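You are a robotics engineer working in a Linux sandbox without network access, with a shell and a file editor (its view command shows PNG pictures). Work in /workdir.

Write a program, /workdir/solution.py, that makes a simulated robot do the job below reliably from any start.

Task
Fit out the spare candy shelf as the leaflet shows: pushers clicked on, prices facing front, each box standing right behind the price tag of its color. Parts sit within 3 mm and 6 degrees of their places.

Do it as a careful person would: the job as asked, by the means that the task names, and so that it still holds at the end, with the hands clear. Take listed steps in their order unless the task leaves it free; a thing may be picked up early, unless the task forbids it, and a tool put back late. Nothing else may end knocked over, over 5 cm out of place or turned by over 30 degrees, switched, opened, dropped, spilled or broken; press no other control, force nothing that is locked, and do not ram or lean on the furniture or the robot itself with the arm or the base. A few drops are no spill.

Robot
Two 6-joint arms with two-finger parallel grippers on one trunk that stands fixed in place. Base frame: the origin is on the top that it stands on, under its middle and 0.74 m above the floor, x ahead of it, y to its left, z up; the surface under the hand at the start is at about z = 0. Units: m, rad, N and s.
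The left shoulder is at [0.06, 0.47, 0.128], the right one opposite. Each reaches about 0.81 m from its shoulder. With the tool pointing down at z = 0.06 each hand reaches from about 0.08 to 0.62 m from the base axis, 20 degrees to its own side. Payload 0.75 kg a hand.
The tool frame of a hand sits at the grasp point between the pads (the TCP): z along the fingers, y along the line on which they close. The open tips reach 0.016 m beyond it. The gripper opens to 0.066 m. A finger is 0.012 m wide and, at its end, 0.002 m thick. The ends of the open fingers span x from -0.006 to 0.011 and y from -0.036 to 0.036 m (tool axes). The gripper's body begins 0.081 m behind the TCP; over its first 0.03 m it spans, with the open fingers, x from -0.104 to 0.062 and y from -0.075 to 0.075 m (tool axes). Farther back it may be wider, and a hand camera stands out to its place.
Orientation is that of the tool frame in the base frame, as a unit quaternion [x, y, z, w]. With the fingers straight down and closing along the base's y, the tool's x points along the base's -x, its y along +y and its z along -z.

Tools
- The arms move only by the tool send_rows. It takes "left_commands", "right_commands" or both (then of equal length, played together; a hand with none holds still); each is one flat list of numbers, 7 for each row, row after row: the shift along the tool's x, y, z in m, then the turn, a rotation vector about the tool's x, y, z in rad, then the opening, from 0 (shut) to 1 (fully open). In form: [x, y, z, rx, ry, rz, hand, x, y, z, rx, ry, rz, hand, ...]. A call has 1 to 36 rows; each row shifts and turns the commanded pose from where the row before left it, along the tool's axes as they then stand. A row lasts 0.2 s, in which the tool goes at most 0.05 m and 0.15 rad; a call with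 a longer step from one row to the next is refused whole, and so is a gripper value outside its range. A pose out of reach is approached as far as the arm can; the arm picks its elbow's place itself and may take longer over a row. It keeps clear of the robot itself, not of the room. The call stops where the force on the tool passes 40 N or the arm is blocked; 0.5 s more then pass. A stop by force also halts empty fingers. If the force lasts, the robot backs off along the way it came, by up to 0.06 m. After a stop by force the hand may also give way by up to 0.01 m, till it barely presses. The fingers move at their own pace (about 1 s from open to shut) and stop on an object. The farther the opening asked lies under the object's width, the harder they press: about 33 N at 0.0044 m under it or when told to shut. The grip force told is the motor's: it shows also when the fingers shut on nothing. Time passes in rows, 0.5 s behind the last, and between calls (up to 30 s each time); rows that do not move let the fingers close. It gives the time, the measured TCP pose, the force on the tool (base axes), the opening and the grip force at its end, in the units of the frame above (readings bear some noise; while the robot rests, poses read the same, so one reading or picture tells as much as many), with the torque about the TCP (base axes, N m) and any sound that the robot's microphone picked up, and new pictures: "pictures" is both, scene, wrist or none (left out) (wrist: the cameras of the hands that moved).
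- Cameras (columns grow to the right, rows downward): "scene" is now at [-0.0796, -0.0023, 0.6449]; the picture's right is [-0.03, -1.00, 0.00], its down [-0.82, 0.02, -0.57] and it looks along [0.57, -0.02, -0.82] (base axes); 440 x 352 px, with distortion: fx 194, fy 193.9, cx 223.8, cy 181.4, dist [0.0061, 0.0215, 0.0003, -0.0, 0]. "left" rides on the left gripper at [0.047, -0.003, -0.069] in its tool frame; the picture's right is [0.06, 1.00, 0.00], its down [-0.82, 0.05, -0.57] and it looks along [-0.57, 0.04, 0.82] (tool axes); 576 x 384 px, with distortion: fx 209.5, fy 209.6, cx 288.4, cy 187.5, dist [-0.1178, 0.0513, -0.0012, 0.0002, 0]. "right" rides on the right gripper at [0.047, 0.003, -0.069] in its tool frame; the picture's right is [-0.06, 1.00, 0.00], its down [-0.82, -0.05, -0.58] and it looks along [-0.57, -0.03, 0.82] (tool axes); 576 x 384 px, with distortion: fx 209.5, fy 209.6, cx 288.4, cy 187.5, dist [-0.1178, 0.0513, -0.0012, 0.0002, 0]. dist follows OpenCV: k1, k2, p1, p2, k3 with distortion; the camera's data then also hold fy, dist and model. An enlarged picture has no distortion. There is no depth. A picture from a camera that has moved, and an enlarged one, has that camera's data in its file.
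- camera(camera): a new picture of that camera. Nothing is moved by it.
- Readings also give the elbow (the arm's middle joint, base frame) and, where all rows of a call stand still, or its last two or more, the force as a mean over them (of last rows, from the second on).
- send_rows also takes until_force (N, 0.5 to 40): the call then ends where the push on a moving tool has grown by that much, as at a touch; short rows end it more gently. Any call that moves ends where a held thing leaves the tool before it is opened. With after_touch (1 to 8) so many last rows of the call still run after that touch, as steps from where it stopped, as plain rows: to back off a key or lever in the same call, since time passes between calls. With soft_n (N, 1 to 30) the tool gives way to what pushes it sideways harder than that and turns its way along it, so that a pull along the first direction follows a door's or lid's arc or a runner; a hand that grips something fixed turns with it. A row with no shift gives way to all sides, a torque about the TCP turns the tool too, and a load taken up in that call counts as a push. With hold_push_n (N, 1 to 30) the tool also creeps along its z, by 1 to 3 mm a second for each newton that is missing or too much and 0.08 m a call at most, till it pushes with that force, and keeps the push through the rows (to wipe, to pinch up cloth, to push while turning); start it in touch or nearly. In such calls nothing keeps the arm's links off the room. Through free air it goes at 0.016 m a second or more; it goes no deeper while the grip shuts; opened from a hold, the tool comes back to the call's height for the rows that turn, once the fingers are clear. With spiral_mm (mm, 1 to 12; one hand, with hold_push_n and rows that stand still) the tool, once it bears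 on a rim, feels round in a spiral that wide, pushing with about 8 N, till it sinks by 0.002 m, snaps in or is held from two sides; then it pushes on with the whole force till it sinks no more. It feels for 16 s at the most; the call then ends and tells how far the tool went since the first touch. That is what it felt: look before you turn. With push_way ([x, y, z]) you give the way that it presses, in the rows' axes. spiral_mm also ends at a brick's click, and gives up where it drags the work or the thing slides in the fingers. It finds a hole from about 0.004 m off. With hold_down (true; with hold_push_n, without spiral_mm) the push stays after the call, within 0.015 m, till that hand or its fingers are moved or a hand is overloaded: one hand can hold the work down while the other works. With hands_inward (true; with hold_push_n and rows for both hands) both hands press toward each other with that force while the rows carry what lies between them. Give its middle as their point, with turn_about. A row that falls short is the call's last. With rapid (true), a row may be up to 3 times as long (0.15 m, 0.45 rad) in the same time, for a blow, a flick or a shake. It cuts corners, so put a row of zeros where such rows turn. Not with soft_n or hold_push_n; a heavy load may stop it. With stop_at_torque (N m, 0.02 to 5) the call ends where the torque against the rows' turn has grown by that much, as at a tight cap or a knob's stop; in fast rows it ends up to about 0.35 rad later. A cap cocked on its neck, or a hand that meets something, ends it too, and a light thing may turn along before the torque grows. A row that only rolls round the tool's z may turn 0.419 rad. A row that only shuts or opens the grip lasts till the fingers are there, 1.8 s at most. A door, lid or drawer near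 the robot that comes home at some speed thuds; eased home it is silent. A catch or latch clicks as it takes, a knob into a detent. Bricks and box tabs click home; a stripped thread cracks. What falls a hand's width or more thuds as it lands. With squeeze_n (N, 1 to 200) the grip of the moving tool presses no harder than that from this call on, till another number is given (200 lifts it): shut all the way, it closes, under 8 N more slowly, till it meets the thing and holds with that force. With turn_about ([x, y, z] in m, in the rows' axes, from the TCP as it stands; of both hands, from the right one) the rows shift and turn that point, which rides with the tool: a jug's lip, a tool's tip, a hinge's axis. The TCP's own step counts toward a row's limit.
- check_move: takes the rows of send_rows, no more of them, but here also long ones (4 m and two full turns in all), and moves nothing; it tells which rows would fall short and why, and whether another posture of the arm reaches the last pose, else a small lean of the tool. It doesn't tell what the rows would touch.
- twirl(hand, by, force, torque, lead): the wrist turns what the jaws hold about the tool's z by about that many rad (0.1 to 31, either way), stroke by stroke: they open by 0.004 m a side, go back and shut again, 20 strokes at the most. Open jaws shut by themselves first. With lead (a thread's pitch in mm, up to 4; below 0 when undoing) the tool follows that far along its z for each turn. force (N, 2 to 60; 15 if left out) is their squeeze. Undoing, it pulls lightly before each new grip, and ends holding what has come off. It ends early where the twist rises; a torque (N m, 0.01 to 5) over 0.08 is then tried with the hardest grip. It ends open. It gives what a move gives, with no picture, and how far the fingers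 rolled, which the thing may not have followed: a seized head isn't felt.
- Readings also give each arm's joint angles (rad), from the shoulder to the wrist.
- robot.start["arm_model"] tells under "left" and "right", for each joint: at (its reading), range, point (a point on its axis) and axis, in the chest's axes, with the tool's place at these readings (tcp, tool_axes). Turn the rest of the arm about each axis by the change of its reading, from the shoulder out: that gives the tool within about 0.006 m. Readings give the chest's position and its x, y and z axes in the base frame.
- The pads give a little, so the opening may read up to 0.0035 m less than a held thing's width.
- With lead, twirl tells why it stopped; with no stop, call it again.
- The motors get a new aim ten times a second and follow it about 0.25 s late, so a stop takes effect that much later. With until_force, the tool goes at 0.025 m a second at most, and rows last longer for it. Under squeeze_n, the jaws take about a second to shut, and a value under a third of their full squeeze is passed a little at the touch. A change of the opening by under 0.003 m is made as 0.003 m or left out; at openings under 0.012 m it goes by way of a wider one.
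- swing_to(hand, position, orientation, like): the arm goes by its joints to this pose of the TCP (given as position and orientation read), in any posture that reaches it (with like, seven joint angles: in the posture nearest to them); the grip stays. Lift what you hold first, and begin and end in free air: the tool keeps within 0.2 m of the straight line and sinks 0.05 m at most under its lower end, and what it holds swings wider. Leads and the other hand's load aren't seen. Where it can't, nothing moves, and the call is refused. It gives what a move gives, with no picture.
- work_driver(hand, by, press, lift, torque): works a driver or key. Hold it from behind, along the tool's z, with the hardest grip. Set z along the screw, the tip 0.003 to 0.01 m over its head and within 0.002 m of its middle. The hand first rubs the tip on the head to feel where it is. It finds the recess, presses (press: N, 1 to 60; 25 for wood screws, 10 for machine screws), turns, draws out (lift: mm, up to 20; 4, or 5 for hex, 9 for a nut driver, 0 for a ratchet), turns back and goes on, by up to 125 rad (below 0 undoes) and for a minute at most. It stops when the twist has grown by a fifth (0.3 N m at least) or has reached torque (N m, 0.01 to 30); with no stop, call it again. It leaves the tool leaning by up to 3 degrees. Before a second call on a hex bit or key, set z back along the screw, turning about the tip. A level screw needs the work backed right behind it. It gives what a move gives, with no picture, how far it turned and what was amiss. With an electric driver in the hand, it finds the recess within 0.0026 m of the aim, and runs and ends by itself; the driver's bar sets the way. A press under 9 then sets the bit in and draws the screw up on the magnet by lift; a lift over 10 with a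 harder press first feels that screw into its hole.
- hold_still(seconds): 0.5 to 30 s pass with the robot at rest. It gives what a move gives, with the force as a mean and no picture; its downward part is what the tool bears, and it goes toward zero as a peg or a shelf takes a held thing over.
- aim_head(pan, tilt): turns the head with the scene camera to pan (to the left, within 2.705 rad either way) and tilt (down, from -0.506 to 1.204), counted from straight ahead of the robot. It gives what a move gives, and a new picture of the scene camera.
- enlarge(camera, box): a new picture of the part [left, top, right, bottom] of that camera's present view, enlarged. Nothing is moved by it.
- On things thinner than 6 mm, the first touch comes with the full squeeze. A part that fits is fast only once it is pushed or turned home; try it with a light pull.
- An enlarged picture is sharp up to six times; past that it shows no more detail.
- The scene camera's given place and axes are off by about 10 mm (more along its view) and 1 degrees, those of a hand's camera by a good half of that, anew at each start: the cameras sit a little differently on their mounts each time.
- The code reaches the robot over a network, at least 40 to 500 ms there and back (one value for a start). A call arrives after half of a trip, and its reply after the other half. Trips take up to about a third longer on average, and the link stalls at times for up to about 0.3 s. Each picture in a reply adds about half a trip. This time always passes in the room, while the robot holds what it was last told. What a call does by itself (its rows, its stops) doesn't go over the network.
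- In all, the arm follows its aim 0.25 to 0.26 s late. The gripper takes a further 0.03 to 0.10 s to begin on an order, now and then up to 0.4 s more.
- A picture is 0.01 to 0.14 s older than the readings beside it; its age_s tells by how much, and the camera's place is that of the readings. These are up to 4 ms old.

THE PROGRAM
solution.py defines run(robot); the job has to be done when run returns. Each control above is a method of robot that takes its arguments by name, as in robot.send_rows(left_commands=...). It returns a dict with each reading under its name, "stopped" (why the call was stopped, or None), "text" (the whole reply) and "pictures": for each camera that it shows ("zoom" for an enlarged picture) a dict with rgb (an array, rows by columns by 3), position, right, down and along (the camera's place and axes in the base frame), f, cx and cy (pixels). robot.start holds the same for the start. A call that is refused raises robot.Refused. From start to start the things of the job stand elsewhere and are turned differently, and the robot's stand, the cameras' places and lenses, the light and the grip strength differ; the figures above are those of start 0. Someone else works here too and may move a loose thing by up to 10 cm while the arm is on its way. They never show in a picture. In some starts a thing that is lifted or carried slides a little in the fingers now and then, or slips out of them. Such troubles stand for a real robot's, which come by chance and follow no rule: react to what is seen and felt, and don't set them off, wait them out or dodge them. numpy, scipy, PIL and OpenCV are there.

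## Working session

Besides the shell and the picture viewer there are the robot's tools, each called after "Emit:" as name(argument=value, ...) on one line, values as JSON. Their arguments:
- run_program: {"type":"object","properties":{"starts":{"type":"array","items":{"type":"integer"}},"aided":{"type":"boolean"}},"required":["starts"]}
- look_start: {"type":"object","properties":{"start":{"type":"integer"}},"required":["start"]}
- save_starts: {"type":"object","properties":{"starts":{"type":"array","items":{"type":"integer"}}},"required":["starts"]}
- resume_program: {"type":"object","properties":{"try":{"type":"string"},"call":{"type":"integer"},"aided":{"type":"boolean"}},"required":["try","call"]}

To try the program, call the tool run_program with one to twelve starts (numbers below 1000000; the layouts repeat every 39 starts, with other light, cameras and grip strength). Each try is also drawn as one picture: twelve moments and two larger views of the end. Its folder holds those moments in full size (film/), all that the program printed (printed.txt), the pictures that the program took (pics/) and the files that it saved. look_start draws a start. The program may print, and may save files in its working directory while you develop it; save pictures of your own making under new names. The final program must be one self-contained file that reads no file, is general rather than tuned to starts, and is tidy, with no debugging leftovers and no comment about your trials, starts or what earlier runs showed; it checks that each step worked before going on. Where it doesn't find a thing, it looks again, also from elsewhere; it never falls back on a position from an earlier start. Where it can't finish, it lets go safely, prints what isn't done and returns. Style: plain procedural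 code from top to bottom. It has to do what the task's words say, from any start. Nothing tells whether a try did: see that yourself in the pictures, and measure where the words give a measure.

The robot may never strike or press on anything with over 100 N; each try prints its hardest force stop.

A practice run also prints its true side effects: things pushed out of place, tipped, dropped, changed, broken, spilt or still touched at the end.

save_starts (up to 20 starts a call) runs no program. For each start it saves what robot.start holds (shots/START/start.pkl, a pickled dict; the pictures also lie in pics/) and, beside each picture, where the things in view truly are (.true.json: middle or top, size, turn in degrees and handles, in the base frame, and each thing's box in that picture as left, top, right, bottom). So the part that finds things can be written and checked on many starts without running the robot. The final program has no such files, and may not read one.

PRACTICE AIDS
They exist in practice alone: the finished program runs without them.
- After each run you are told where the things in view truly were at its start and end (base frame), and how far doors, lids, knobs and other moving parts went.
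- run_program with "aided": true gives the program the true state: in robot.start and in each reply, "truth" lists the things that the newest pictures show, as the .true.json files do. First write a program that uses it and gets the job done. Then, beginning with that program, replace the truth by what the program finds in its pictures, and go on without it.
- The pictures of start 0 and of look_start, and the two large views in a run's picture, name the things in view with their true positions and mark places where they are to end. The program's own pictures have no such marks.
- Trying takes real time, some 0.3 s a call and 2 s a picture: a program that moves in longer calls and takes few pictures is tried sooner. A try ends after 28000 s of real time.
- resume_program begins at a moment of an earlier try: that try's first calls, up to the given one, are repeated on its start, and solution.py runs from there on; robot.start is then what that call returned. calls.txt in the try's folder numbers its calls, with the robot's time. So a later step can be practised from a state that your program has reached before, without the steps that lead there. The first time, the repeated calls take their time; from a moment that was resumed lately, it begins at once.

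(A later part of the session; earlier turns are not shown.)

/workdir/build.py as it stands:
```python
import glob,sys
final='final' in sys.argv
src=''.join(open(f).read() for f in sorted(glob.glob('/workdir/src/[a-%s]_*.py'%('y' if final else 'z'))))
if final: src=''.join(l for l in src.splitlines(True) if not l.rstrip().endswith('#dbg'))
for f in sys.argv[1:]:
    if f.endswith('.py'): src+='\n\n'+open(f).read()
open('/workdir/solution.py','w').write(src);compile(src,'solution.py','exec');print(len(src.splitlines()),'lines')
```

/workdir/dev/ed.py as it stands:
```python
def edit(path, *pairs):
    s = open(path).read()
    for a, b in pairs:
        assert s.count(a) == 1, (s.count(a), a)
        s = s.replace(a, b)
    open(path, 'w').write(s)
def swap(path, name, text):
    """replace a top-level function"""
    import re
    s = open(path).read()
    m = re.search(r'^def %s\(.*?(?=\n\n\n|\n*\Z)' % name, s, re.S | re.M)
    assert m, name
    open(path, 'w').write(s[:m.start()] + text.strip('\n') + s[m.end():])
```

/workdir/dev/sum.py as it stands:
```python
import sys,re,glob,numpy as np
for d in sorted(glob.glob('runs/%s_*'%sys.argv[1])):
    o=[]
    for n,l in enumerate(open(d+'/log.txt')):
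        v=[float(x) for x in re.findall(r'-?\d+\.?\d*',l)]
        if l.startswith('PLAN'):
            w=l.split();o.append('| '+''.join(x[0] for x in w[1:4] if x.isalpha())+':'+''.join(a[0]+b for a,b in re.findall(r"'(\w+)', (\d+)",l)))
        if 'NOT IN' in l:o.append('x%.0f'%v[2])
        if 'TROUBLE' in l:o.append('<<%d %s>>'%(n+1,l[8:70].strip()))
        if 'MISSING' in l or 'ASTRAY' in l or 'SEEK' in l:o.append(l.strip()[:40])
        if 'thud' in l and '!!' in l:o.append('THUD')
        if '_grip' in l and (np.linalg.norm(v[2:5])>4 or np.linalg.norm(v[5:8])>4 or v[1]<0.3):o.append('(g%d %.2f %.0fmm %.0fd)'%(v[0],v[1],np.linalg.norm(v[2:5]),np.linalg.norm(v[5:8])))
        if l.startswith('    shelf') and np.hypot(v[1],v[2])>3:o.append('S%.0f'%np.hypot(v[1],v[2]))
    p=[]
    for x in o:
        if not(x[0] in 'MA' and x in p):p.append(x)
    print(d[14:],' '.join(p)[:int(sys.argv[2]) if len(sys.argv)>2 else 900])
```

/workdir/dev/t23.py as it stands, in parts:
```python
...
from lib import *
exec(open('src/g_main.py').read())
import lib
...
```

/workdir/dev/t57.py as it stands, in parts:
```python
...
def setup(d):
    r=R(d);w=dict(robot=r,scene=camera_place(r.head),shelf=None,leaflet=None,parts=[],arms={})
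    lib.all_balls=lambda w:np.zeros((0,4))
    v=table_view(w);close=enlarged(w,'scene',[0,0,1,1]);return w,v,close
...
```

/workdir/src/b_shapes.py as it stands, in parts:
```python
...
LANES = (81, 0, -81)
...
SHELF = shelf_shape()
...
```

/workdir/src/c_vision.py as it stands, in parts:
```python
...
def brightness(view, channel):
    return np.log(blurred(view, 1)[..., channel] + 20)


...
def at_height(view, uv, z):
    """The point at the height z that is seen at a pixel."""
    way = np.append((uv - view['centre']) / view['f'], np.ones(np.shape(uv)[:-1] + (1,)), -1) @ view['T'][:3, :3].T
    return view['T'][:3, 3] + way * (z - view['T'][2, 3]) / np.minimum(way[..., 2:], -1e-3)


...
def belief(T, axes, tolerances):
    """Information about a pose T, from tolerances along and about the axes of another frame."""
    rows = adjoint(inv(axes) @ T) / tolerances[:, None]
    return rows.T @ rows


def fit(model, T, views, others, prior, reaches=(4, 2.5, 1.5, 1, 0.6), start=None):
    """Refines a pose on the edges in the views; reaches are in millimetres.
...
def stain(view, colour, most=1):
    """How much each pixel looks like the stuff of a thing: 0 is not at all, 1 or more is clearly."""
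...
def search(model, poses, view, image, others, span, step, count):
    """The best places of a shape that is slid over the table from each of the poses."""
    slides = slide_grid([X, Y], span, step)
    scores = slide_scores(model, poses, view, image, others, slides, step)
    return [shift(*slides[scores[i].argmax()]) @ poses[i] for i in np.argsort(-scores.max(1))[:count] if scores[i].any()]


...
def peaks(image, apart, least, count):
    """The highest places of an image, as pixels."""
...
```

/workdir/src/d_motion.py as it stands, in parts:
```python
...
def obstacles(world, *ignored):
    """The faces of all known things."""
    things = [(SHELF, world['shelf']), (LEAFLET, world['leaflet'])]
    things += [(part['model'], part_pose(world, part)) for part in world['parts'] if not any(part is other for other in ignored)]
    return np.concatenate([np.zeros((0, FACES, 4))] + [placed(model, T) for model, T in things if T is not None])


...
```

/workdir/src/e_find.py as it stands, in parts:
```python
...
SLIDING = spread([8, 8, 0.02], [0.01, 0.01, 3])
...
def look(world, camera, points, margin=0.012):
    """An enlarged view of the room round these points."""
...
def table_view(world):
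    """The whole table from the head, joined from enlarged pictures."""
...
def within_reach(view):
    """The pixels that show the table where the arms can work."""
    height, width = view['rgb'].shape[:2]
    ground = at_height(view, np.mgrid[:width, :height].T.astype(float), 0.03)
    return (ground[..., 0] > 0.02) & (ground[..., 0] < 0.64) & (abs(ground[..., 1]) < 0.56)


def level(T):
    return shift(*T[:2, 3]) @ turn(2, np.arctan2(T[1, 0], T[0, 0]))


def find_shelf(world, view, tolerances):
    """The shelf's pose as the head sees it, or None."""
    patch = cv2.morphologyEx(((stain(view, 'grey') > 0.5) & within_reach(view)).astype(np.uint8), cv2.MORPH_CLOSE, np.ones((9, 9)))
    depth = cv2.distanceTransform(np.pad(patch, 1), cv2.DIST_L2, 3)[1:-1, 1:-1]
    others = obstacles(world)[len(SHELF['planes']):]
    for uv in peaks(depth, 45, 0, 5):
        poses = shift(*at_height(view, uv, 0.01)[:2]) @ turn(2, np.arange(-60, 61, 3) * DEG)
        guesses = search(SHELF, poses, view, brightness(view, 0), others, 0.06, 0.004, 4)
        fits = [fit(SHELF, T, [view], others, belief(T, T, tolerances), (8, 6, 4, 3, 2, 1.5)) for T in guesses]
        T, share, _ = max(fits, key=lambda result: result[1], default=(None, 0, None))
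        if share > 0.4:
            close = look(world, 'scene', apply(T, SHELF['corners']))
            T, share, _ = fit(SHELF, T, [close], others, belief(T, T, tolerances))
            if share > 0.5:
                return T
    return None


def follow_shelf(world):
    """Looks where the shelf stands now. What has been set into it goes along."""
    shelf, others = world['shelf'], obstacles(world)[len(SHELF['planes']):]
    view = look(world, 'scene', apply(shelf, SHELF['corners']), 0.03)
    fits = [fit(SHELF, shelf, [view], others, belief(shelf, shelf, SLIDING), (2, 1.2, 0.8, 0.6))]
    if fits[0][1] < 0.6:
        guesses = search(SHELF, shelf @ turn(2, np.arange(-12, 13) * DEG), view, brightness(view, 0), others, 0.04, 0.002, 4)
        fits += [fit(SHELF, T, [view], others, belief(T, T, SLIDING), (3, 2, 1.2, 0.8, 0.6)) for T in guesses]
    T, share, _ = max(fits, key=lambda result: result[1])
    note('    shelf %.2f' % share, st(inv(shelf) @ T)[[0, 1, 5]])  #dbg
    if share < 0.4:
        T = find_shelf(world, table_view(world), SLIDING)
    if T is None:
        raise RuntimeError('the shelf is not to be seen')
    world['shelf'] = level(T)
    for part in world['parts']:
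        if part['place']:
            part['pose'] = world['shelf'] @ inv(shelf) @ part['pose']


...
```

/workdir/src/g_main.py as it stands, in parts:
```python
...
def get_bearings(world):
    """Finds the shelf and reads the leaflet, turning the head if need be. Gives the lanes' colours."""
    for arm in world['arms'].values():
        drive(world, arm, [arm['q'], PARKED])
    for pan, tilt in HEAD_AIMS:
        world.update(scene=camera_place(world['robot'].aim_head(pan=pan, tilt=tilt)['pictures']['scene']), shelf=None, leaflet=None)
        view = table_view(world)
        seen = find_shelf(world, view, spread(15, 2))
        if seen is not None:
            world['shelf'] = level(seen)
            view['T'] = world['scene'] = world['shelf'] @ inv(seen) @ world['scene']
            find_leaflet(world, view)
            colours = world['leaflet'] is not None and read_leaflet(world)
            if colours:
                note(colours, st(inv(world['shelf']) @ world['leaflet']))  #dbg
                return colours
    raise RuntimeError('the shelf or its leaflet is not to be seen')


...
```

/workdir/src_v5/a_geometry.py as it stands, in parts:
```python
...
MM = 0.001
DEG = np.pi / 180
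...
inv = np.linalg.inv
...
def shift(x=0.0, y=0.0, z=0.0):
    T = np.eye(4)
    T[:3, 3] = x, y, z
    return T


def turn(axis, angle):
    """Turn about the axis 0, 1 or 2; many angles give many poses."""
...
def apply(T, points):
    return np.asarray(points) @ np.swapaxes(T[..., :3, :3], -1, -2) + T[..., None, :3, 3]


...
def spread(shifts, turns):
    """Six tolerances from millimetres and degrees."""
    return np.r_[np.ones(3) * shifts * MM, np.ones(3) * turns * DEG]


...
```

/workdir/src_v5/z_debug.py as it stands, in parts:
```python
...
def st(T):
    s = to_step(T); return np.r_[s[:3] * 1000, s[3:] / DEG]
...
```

View /workdir/m1.png

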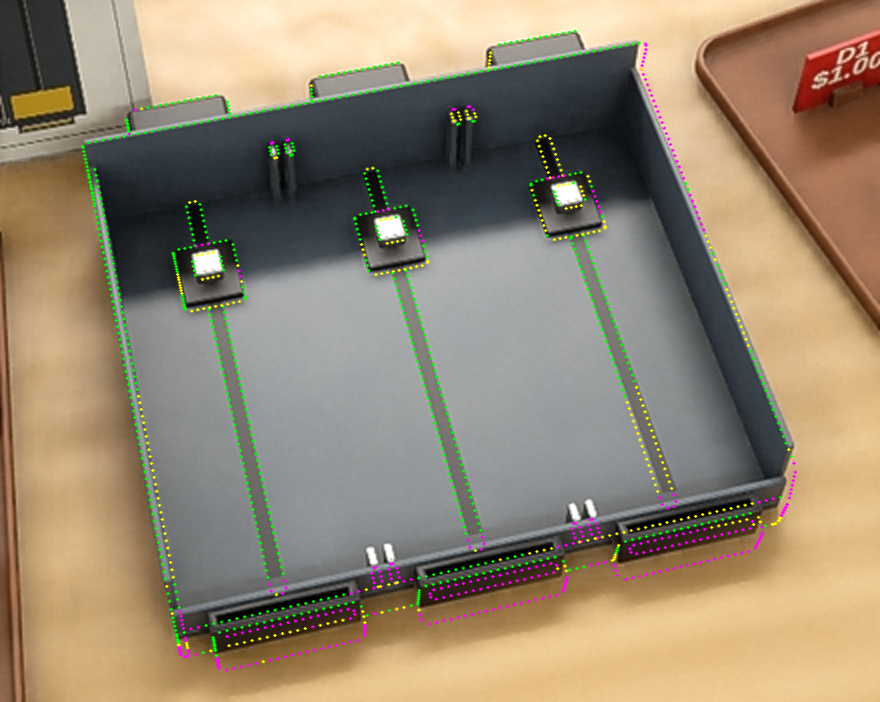

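```bash
cd /workdir && python3 - <<'E'
exec(open('dev/ed.py').read())
swap('src/e_find.py','find_shelf','''def fit_shelf(guesses, view, others, tolerances, reaches):
    """The best fit of the shelf that these guesses lead to, and the share of its edges that were found."""
    fits = [fit(SHELF, T, [view], others, belief(T, T, tolerances), reaches)[:2] for T in guesses]
    return max(fits, key=lambda result: result[1], default=(None, 0))


def find_shelf(world, view, tolerances, least):
    """The shelf's pose as the head sees it with at least that share of its edges, or None."""
    patch = cv2.morphologyEx(((stain(view, 'grey') > 0.5) & within_reach(view)).astype(np.uint8), cv2.MORPH_CLOSE, np.ones((9, 9)))
    depth = cv2.distanceTransform(np.pad(patch, 1), cv2.DIST_L2, 3)[1:-1, 1:-1]
    others = obstacles(world)[len(SHELF['planes']):]
    for uv in peaks(depth, 60, 0, 6):
        poses = shift(*at_height(view, uv, 0.01)[:2]) @ turn(2, np.arange(-60, 61, 3) * DEG)
        guesses = search(SHELF, poses, view, brightness(view, 0), others, 0.14, 0.004, 4)
        T, share = fit_shelf(guesses, view, others, tolerances, (8, 6, 4, 3, 2, 1.5))
        if share > 0.35:
            guesses = [level(T) @ shift(x * MM, y * MM, T[2, 3]) for x in (-8, 0, 8) for y in LANES]
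            T = fit_shelf([T] + guesses, view, others, tolerances, (6, 4, 3, 2, 1.5))[0]
            T, share = fit_shelf([T], look(world, 'scene', apply(T, SHELF['corners'])), others, tolerances, (4, 2.5, 1.5, 1, 0.6))
            if share > least:
                return T
    return None
''')
edit('src/e_find.py',("""    fits = [fit(SHELF, shelf, [view], others, belief(shelf, shelf, SLIDING), (2, 1.2, 0.8, 0.6))]
    if fits[0][1] < 0.6:
""","""    T, share = fit_shelf([shelf], view, others, SLIDING, (2, 1.2, 0.8, 0.6))
    if share < 0.6:
"""),("""        fits += [fit(SHELF, T, [view], others, belief(T, T, SLIDING), (3, 2, 1.2, 0.8, 0.6)) for T in guesses]
    T, share, _ = max(fits, key=lambda result: result[1])
""","""        T, share = fit_shelf([T] + guesses, view, others, SLIDING, (3, 2, 1.2, 0.8, 0.6))
"""),("find_shelf(world, table_view(world), SLIDING)","find_shelf(world, table_view(world), SLIDING, 0.5)"))
edit('src/g_main.py',("find_shelf(world, view, spread(15, 2))","find_shelf(world, view, spread(15, 2), 0.65)"))
E
python3 build.py; cat > dev/t58.py <<'E'
from t57 import *
seen=set();ds=[]
for d in sorted(glob.glob('runs/01[4-9]_*')+glob.glob('runs/02*'))[::-1]:
    s=d.split('start')[1]
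    if s in seen or not glob.glob(d+'/*_survey.pkl'): continue
    seen.add(s);ds.append(d)
P=lib.peaks;rng=np.random.default_rng(0)
for d in ds[int(sys.argv[1])::2]:
    w,view,close=setup(d);lib.look=lambda *a:close;o=[];t0=time.time()
    for k in range(3):
        lib.peaks=P if k==0 else lambda *a:[u+rng.uniform(-60,60,2) for u in P(*a)]
        T=find_shelf(w,view,spread(15,2),0.65)
        if k==0:T0=T;dt=time.time()-t0
        o.append('NONE' if T is None else '%.2f'%fit(SHELF,T,[close],(),belief(T,T,spread(15,2)),(0.6,))[1])
    print(d.split('start')[1],*o,st(inv(level(T0))@T0)[2:5].round(1),'%.0fs'%dt,flush=True)
E
(python3 dev/t58.py 0 > /tmp/a0.txt 2>&1 & python3 dev/t58.py 1 > /tmp/a1.txt 2>&1; wait); cat /tmp/a0.txt /tmp/a1.txt | sed 's/  */ /g' | paste - - -
```

```text
1947 lines
148 0.81 0.81 0.81 [ 6.6 -0.3 0.1] 5s	144 0.80 0.80 0.80 [15.8 1. -0.2] 4s	142 0.84 0.84 0.84 [-4.9 -0.8 1. ] 5s
140 0.82 0.82 0.82 [ 2.3 0. -0.7] 4s	134 0.82 0.82 0.82 [-6.6 0.1 0.3] 3s	132 0.83 0.83 0.83 [-5.6 0.1 -0.2] 3s
130 0.81 0.81 0.81 [-1.8 -0.1 0.3] 6s	128 0.81 0.81 0.81 [16.6 0.1 0.7] 5s	126 0.80 0.80 0.80 [28.8 1.4 -0.6] 5s
124 0.77 0.77 0.77 [-5.5 0.5 -0.1] 4s	122 0.77 0.77 0.77 [-3.6 0.8 -0. ] 5s	118 0.80 0.80 0.80 [11.6 -0.3 -1.3] 6s
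38 0.78 0.78 0.78 [ 0.4 -0.2 -0.1] 2s	33 0.80 0.80 0.80 [1.7 0.3 0.7] 4s	29 0.80 0.80 0.80 [-8.5 -0.6 0. ] 4s
37 0.82 0.82 0.82 [ 2.1 0.3 -0.4] 4s	23 0.83 0.83 0.83 [ 3.7 -0.5 0.2] 5s	16 0.84 0.84 0.84 [ 8.8 -0.1 -1.1] 2s
10 0.83 0.83 0.83 [15.5 -0.1 -0.2] 6s	Traceback (most recent call last):	 File "/workdir/dev/t58.py", line 9, in <module>
 w,view,close=setup(d);lib.look=lambda *a:close;o=[];t0=time.time()	 ~~~~~^^^	 File "/workdir/dev/t57.py", line 11, in setup
 r=R(d);w=dict(robot=r,scene=camera_place(r.head),shelf=None,leaflet=None,parts=[],arms={})	 File "/workdir/dev/t57.py", line 8, in __init__	 s.z=sorted(glob.glob(d+'/pics/0[01]*_zoom.png'));s.start=dict(pictures=dict(scene=pic(d+'/pics/000_scene.png')));s.head=pic(sorted(glob.glob(d+'/pics/00*_scene.png'))[1])
 ~~~^^^^^^^^^^^^^^^^^^^^^^^^^	 File "/workdir/dev/t57.py", line 5, in pic	 d=json.load(open(f[:-4]+'.json'));d['rgb']=np.array(Image.open(f).convert('RGB'));return d
 ~~~~^^^^^^^^^^^^^^^^	FileNotFoundError: [Errno 2] No such file or directory: 'runs/016_start50/pics/000_scene.json'	145 0.82 0.82 0.82 [-1.3 -0.2 0.5] 6s
143 0.79 0.79 0.79 [ 6.7 -0. -0.4] 3s	141 0.80 0.80 0.80 [-14.6 0.4 0. ] 3s	136 0.80 0.80 0.80 [-3.9 -0.2 0.3] 3s
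133 0.79 0.79 0.79 [-0.6 -0. 0.2] 4s	131 0.81 0.81 0.81 [ 3.4 -0.3 -0.9] 3s	129 0.85 0.85 0.85 [ 7.1 0.2 -0.3] 2s
127 0.82 0.82 0.82 [ 4.1 -0. -0.5] 4s	125 0.84 0.84 0.84 [27.1 -0.1 -1. ] 4s	123 0.83 0.83 0.83 [-4.3 -0.3 0.1] 4s
121 0.83 0.83 0.83 [16. 0.1 -1.4] 3s	117 0.84 0.84 0.84 [-10.6 -0.8 0.1] 5s	36 0.80 0.80 0.80 [15.5 0.4 -0.8] 6s
30 0.78 0.78 0.78 [ 7.7 0.2 -0.1] 4s	19 0.83 0.83 0.83 [-4.4 0.5 0.6] 5s	26 0.79 0.79 0.79 [ 6.6 0.5 -0.2] 4s
2 0.85 0.85 0.85 [-1.3 0.2 -0.4] 3s	15 0.81 0.81 0.81 [-0.5 -0.2 -0.2] 6s	Traceback (most recent call last):
 File "/workdir/dev/t58.py", line 9, in <module>	 w,view,close=setup(d);lib.look=lambda *a:close;o=[];t0=time.time()	 ~~~~~^^^
 File "/workdir/dev/t57.py", line 11, in setup	 r=R(d);w=dict(robot=r,scene=camera_place(r.head),shelf=None,leaflet=None,parts=[],arms={})	 File "/workdir/dev/t57.py", line 8, in __init__
 s.z=sorted(glob.glob(d+'/pics/0[01]*_zoom.png'));s.start=dict(pictures=dict(scene=pic(d+'/pics/000_scene.png')));s.head=pic(sorted(glob.glob(d+'/pics/00*_scene.png'))[1])	 ~~~^^^^^^^^^^^^^^^^^^^^^^^^^	 File "/workdir/dev/t57.py", line 5, in pic
 d=json.load(open(f[:-4]+'.json'));d['rgb']=np.array(Image.open(f).convert('RGB'));return d	 ~~~~^^^^^^^^^^^^^^^^	FileNotFoundError: [Errno 2] No such file or directory: 'runs/016_start7/pics/000_scene.json'
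```

```bash
cd /workdir && awk '/PLAN yellow box/,0' runs/023_start136/log.txt | grep -v "  view" | cut -c1-110 | sed -n '1,58p'; awk '/PLAN yellow box/,0' runs/023_start136/log.txt | grep "NOT IN" | sed 's/NOT IN//; s/  */ /g' | paste - - - -; grep "yellow price tag like" runs/023_start136/log.txt | grep "done\|stock" | cut -c1-100
```

```text
PLAN yellow box 2.3 [('right', 45)] 1207.7
   0927_take yellow box like 0.79 moved [-0.9 -0.6  0.9  0.3 -0.1 -0.2] 1214.8
   0929_take yellow box like 0.84 moved [-0.2  0.3 -0.3  0.   0.  -0. ] 1217.2
   closed 0.0248 [-0.1  0.2 -0.2  0.1  0.  -0. ]
    shelf 0.74 [ 0.1 -0.  -0. ]
   0939_grip yellow box like 0.43 moved [ 2.3  0.6 -2.8 -0.1  0.8 -0.9] 1234.3
    shelf 0.72 [-0.1  0.   0. ]
   0947_grip yellow box like 0.49 moved [ 1.   0.2  0.4  1.  -0.4  0.6] 1243.3
     lower [-0.   0.2  0.4 -1.3 -0.1] z 30.1 [1.1 1.2 1.8] 
     lower [-0.6 -0.7  0.3 -1.2 -0.1] z 28.1 [0.6 0.6 1.8] 
     lower [-0.3 -0.7  0.3 -1.2 -0.2] z 25.8 [0.8 0.8 1.9] 
     lower [-0.4 -0.7  0.2 -1.2 -0.2] z 24.5 [ 0.3 -0.3  1.2] 
     lower [-0.3 -0.6 -0.1 -1.1 -0.2] z 20.8 [-0.9 -2.8  0.5] 
     lower [ 0.3  0.  -0.  -1.1 -0.2] z 19.7 [-0.4 -2.5  0.7] 
     lower [ 0.2 -0.3 -0.3 -1.  -0.1] z 17.8 [-1.2 -4.1 -0.2] 
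     lower [ 0.5  0.3 -0.3 -1.  -0.1] z 16.0 [-1.2 -4.8  0.1] 
     lower [ 0.5  0.7 -0.5 -0.9 -0.1] z 13.6 [-2.  -7.3 -1.2] 
     lower [ 0.5  0.7 -0.4 -0.9 -0.1] z 12.0 [2.5 4.6 0.2] 
     lower [ 0.6  0.6 -0.4 -0.9 -0.1] z 11.0 [2.7 5.  0.2] 
     lower [ 0.6  0.8 -0.2 -1.  -0.2] z 9.4 [2.3 3.9 0.6] 
     lower [-0.3 -0.2 -0.2 -1.  -0.2] z 7.3 [2.8 4.3 0.6] 
     lower [-0.3 -0.6 -0.1 -1.1 -0.2] z 6.9 [2.4 3.5 5.5] 
    shelf 0.70 [ 0.1 -0.   0. ]
   0966_grip yellow box like 0.50 moved [ 0.3 -0.2 -2.5  1.1 -1.   0.4] 1265.1
   NOT IN [ 1.3 -0.9  4.4  0.7 -2.1 -0.6]
    shelf 0.71 [-0.1  0.  -0. ]
   0971_grip yellow box like 0.47 moved [ 0.3  0.3  1.5 -0.6  0.8  0.5] 1268.0
     lower [-0.4  0.4 -0.1 -1.6 -1. ] z 13.4 [1.8 4.9 0.2] 
     lower [-0.1  0.3  0.2 -1.6 -1. ] z 11.7 [1.3 5.2 0.2] 
     lower [ 0.2  0.3  0.3 -1.7 -1. ] z 9.7 [1.1 4.6 0.7] 
     lower [ 0.2  0.3  0.5 -1.8 -1. ] z 7.9 [0.9 3.4 2.8] 
     lower [ 0.3  0.5  0.7 -1.8 -1. ] z 7.5 [0.2 4.  7.2] 
    shelf 0.71 [ 0.1 -0.   0. ]
   0981_grip yellow box like 0.51 moved [ 0.  -0.  -0.8 -0.1  0.7 -0.3] 1277.1
   NOT IN [ 1.2  0.1  3.3  0.  -1.8 -0.8]
    shelf 0.71 [-0.1  0.  -0. ]
   0987_grip yellow box like 0.47 moved [-0.2  0.   0.5 -0.1 -0.2  0.3] 1281.3
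     lower [-0.7  1.1 -0.1 -1.5 -0.8] z 13.3 [ 1.8  5.  -0.4] 
     lower [-0.8  1.1  0.1 -1.6 -0.9] z 12.0 [ 1.8  6.5 -0.7] 
     lower [-0.3  0.3  0.1 -1.6 -0.9] z 9.8 [ 1.6  6.2 -0.5] 
     lower [-0.1  0.1  0.2 -1.6 -1. ] z 8.9 [ 1.4  5.6 -0.1] 
     lower [ 0.3  0.2  0.5 -1.7 -1. ] z 8.0 [0.8 4.5 3.3] 
    shelf 0.71 [ 0.1 -0.  -0. ]
   0997_grip yellow box like 0.50 moved [ 0.2 -0.1 -0.2  0.   0.6  0.1] 1290.4
   NOT IN [ 1.4 -0.8  3.1 -0.3 -1.7 -1. ]
    shelf 0.71 [-0.1  0.   0. ]
   1003_grip yellow box like 0.48 moved [-0.5 -0.3  1.5 -1.1  0.7  0.1] 1294.6
    shelf 0.72 [ 0.1 -0.1 -0. ]
   1012_grip yellow box like 0.48 moved [-0.2 -0.1 -0.1  0.3 -0.4 -0.2] 1305.2
     lower [-0.5  0.7  0.2 -0.2  0. ] z 30.5 [0.2 1.9 1.7] 
     lower [-0.5  0.4  0.3 -0.3  0.1] z 28.1 [-0.1  1.5  1.8] 
     lower [-0.5  0.6  0.3 -0.3  0.1] z 26.7 [0.  1.4 1.8] 
     lower [-0.9 -0.2  0.3 -0.3  0. ] z 25.2 [-0.1  1.6  2. ] 
     lower [ 0.5  0.2  0.3 -0.3  0. ] z 23.3 [-0.3  1.2  2. ] 
     lower [ 0.6 -0.5  0.2 -0.3  0.1] z 20.9 [0.6 0.5 2.1] 
     lower [ 1.  -0.3  0.2 -0.4 -0.1] z 19.8 [1.4 0.9 2.4] 
     lower [ 0.2 -0.2  0.1 -0.3 -0.2] z 16.8 [1.2 0.8 1.8] 
     lower [ 0.3  0.   0.1 -0.3 -0.2] z 15.4 [1.1 0.4 1.8] 
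 [ 1.3 -0.9 4.4 0.7 -2.1 -0.6]	 [ 1.2 0.1 3.3 0. -1.8 -0.8]	 [ 1.4 -0.8 3.1 -0.3 -1.7 -1. ]	 [ 0.5 -0. 2.7 -0. -1.2 -0.8]
 [ 0.4 -0.2 2.7 -0.1 -1.4 -0.7]	 [ 1. -1.3 2.8 -0.2 -1.4 -0.6]	 [ 0.8 -0.1 2.5 -0. -1.4 -0.4]	 [ 1. -0.1 2.7 -0.1 -1.5 -0.6]
 [ 1.9 -1.5 3.2 -1. -1.5 -0.8]	 [ 3.5 -1.1 15.2 -0.1 -0.5 0.2]	 [ 1.5 0.6 2.7 0. -1.7 0.6]	 [ 1.6 0.8 3.9 0.7 -1.9 0.8]
 [ 2.3 0. 2.5 -0.1 -1.6 0.4]	 [ 0.5 0.2 2.8 -0.2 -0. -0.4]	 [-0.3 -0.5 3.1 -0.4 -0.2 -0.2]	 [ 3.1 -0.1 17.9 0.1 0.3 0.6]
 [-0.4 -0.3 2.7 -1.1 0.4 -0.2]	 [ 0.5 -0.2 2.6 -0.7 0.4 -0.2]	 [ 3.7 0.7 17.5 0.1 0.1 0.4]	 [ 3.2 -0.6 16.1 1.1 0.8 0.5]
 [-0.2 -0.5 2.5 -0.7 0.6 -0.1]	 [-0.1 -0.3 2.6 -0.9 0.5 0.4]	 [-0.5 -0.2 2.8 -0.9 0.1 0.2]	 [ 0.5 -1.4 2.6 -0.8 0.2 0.5]
 [ 3.8 0.6 18.2 0.6 -0.5 -1.2]	 [-0.5 -1. 2.5 -0.8 -0.3 -1.7]	 [ 0.6 -1. 3.2 -1.5 -0.9 -2.1]	 [ 3.6 -0.4 18.7 0.1 -0.7 -0.2]
 [ 2.3 -0.2 19.2 1.1 0.1 0.4]	 [ 3.4 0.3 18.1 1.6 0.2 0.4]	 [ 2.6 0.4 19.4 0.6 -0.8 -1.3]	 [ 2.1 -0.9 18.1 1. -0. -0.7]
 [ 2.7 0.5 18.3 1.8 0. -1. ]	 [ 3.4 -0.2 19.9 0.2 -0.6 0.4]	 [ 2.3 1.1 19.2 1.4 -0.1 0.4]	 [ 2.6 -1.1 18.2 1.4 0.3 0.5]
 [ 4.3 -1.3 17.9 -0. -0. -0.3]	 [ 0.3 -2.1 6.3 3.3 -1. -0.6]	 [ 0.3 3.4 4.9 2.2 -0.6 -0.8]	 [ 2.8 -0.7 18.1 -0.2 -0.8 -0.6]
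 [ 3.8 -1.2 16.5 1.9 -0.1 -0.2]			
   0790_done yellow price tag like 0.88 off [-0.1 -0.5  0.1  0.6 -0.   0. ] 1034.0
   0795_stock yellow price tag like 0.82 off [-0.1 -0.4  0.1  0.5 -0.3  0. ] 1045.5
   0858_stock yellow price tag like 0.81 off [ 0.1 -0.4  0.1  0.6  0.5  0. ] 1130.4
   0918_stock yellow price tag like 0.82 off [ 0.2 -0.4  0.2  0.7  0.8  0. ] 1207.7
   1202_stock yellow price tag like 0.82 off [ 0.1 -0.4  0.2  0.5  0.5  0. ] 1505.1
   1263_stock yellow price tag like 0.82 off [ 0.  -0.4  0.1  0.5  0.2  0. ] 1579.4
   1420_stock yellow price tag like 0.82 off [ 0.  -0.4  0.1  0.6  0.3  0. ] 1740.9
   1995_stock yellow price tag like 0.78 off [ 0.1 -0.5  0.2  0.8  0.6  0. ] 2392.2
```

```bash
cd /workdir && ls && python3 dev/sum.py 023 900 | head -100; wc -l src/*
```

```text
ba.pkl
ba2.pkl
ba3.pkl
ba4.pkl
ba5.pkl
build.py
cal.pkl
dev
m1.png
m2.png
m3.png
m4.png
montage.py
pics
runs
scene.pkl
shots
solution.py
src
src_v1
src_v2
src_v3
src_v4
src_v5
start0
131 | d:l36 | d:l16 (g143 0.64 6mm 1d) | p:l23 x4 x4 | p:l116r29 (g301 0.70 5mm 2d) | p:l117r27 | rpt:r165 | gpt:r133 | ypt:r135 | rb:r47 | gb:r45 | yb:r45
132 | d:l34 (g83 0.58 9mm 1d) | d:l34 (g144 0.62 6mm 1d) | p:l116r51 S4 | p:l116r28 <<159 the pusher is not where it was [581.0, 289]>> | p:l117r26 | p:l117r28 | rpt:r136 | gpt:r165 | gpt:r0 | ypt:r133 x10 | rb:r40 | gb:r45 | yb:r44 x0
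133 | d:l36 (g82 0.57 6mm 0d) | d:l16 | p:l25 | p:l23 | p:l117r27 | rpt:r135 (g402 0.88 5mm 3d) | gpt:r165 | ypt:r133 | rb:r42 (g593 0.61 11mm 12d) | gb:r44 x1 | yb:r45
134 | d:l30 x18 | d:l19r50 (g166 0.67 7mm 1d) (g186 0.73 6mm 2d) | p:l23 | p:l117r27 | p:l116r27 | rpt:r165 | gpt:r133 | ypt:r133 | rb:r44 | gb:r45 | yb:r44
136 | d:l34 (g84 0.58 6mm 0d) x26 (g103 0.54 7mm 4d) (g113 0.52 11mm 0d) | d:l38 | p:l26 | p:l24 | p:l116r27 | rpt:r165 x12 x9 x10 (g490 0.67 4mm 7d) x1 x2 x2 x12 x12 x10 | gpt:r133 | ypt:r135 (g724 0.73 5mm 1d) (g732 0.77 5mm 1d) (g748 0.59 8mm 1d) x7 S4 (g768 0.78 8mm 2d) | rb:r42 | gb:r45 | yb:r45 x4 x3 x3 x3 x3 x3 x2 x3 x3 x15 ASTRAY yellow box | yb:r45 | yb:r45 x3 x4 x2 x3 x3 | yb:r45 (g1441 0.47 4mm 2d) x18 x3 x3 x18 x16 (g1551 0.49 0mm 5d) x2 x3 x3 x3 x18 x2 x3 <<1338 the yellow box doesn't go in [2016.5, 1690]>> | yb:r0 x19 x19 x18 x19 x18 x18 x20 x19 x18 x18 (g1848 0.60 5mm 3d) (g1866 0.45 8mm 1d) x6 x5 <<1512 the yellow box doesn't go in [2221.2, 1883]>> | yb:r0l116r44 (g1888 0.58 8mm 2d) (g1906 0.65 5mm 3d) (g1925 0.47 10mm 2d) x18 x16 (g1967 0.42 6mm 2d)
140 | d:l34 | d:l2 (g148 0.83 0mm 7d) | p:l26 | p:l4 | p:r31 | rpt:r135 | gpt:r133 | ypt:r135 | rb:r44 | gb:r45 (g647 0.45 5mm 1d) | yb:r45
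141 MISSING pusher MISSING green price tag MISSING red box MISSING green box MISSING yellow box SEEK pusher [176.6 198.9  24. ] SEEK green price tag [ 563.8 -300.4   23 SEEK green price tag [ 557.6 -339.9   20 SEEK green price tag [ 517.3 -263.8   20 SEEK green price tag [336.6  -7.6   0. ] SEEK green price tag [269.4 264.2   0. ] SEEK green price tag [ 403.8 -279.4    0 SEEK red box [ 440.4 -319.5   49.9] SEEK green box [ 503.1 -282.3   49.5] SEEK yellow box [ 374.  -375.9   50.3] | d:l34 S9 (g140 0.49 10mm 1d) (g148 0.44 13mm 0d) x21 S9 x28 (g199 0.49 1mm 8d) x28 (g225 0.50 1mm 8d) x28 (g250 0.46 1mm 9d) x27 (g278 0.45 2mm 9d) (g287 0.42 8mm 0d) (g308 0.47 9mm 1d) x15 S8 x39 x47 x55 x28 (g398 0.50 2mm 9d) <<286 the left arm can't reach along its way [762.8, 399]>> | d:l0r5 (g402 0.12 10mm 4d) <<289 the divider can't be made out in the hand [769.6, 402]>> | d:l0 x26 (g449 0.69 1mm 8d) x26 (
142 | d:l34 (g81 0.57 4mm 1d) | d:l34 | p:l27 <<125 the pusher is not where it was [352.0, 206]>> | p:l25 | p:l116r27 | p:l116r30 | rpt:r261 | gpt:r165 | ypt:r165 | rb:r40 | gb:r47 | yb:r45
143 | d:l34 (g78 0.53 5mm 2d) | d:l38 (g139 0.69 8mm 1d) | p:l26 | p:l24 | p:l117r28 (g336 0.61 5mm 1d) | rpt:r134 | gpt:r135 (g452 0.79 5mm 2d) | ypt:r165 | rb:r42 | gb:r45 | yb:r45 x-0
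144 | d:l34 (g86 0.56 6mm 2d) | d:l36 (g147 0.61 10mm 2d) | p:l27 | p:l4 | p:r15 | rpt:r167 x3 | gpt:r133 (g479 0.88 9mm 3d) | ypt:r133 x10 | rb:r42 x0 | gb:r45 | yb:r45 x0
145 | d:l36 (g79 0.58 9mm 1d) (g89 0.71 4mm 0d) | d:l16 (g153 0.77 6mm 4d) | p:l24 | p:l23 (g286 0.57 16mm 0d) | p:l116r26 | rpt:r134 | gpt:r133 x10 | ypt:r165 | rb:r47 | gb:r44 x-0 | yb:r45 ASTRAY yellow box | yb:r45 x1 x1
148 | d:l34 (g82 0.55 5mm 1d) | d:l36 (g143 0.54 4mm 1d) | p:l27 | p:l25 | p:l116r29 x4 x5 x4 x4 | rpt:r106 | gpt:r165 | ypt:r165 | rb:r49 | gb:r47 | yb:r45
   107 src/a_geometry.py
   171 src/b_shapes.py
   314 src/c_vision.py
   271 src/d_motion.py
   362 src/e_find.py
   511 src/f_skills.py
   165 src/g_main.py
    46 src/z_debug.py
  1947 total
```

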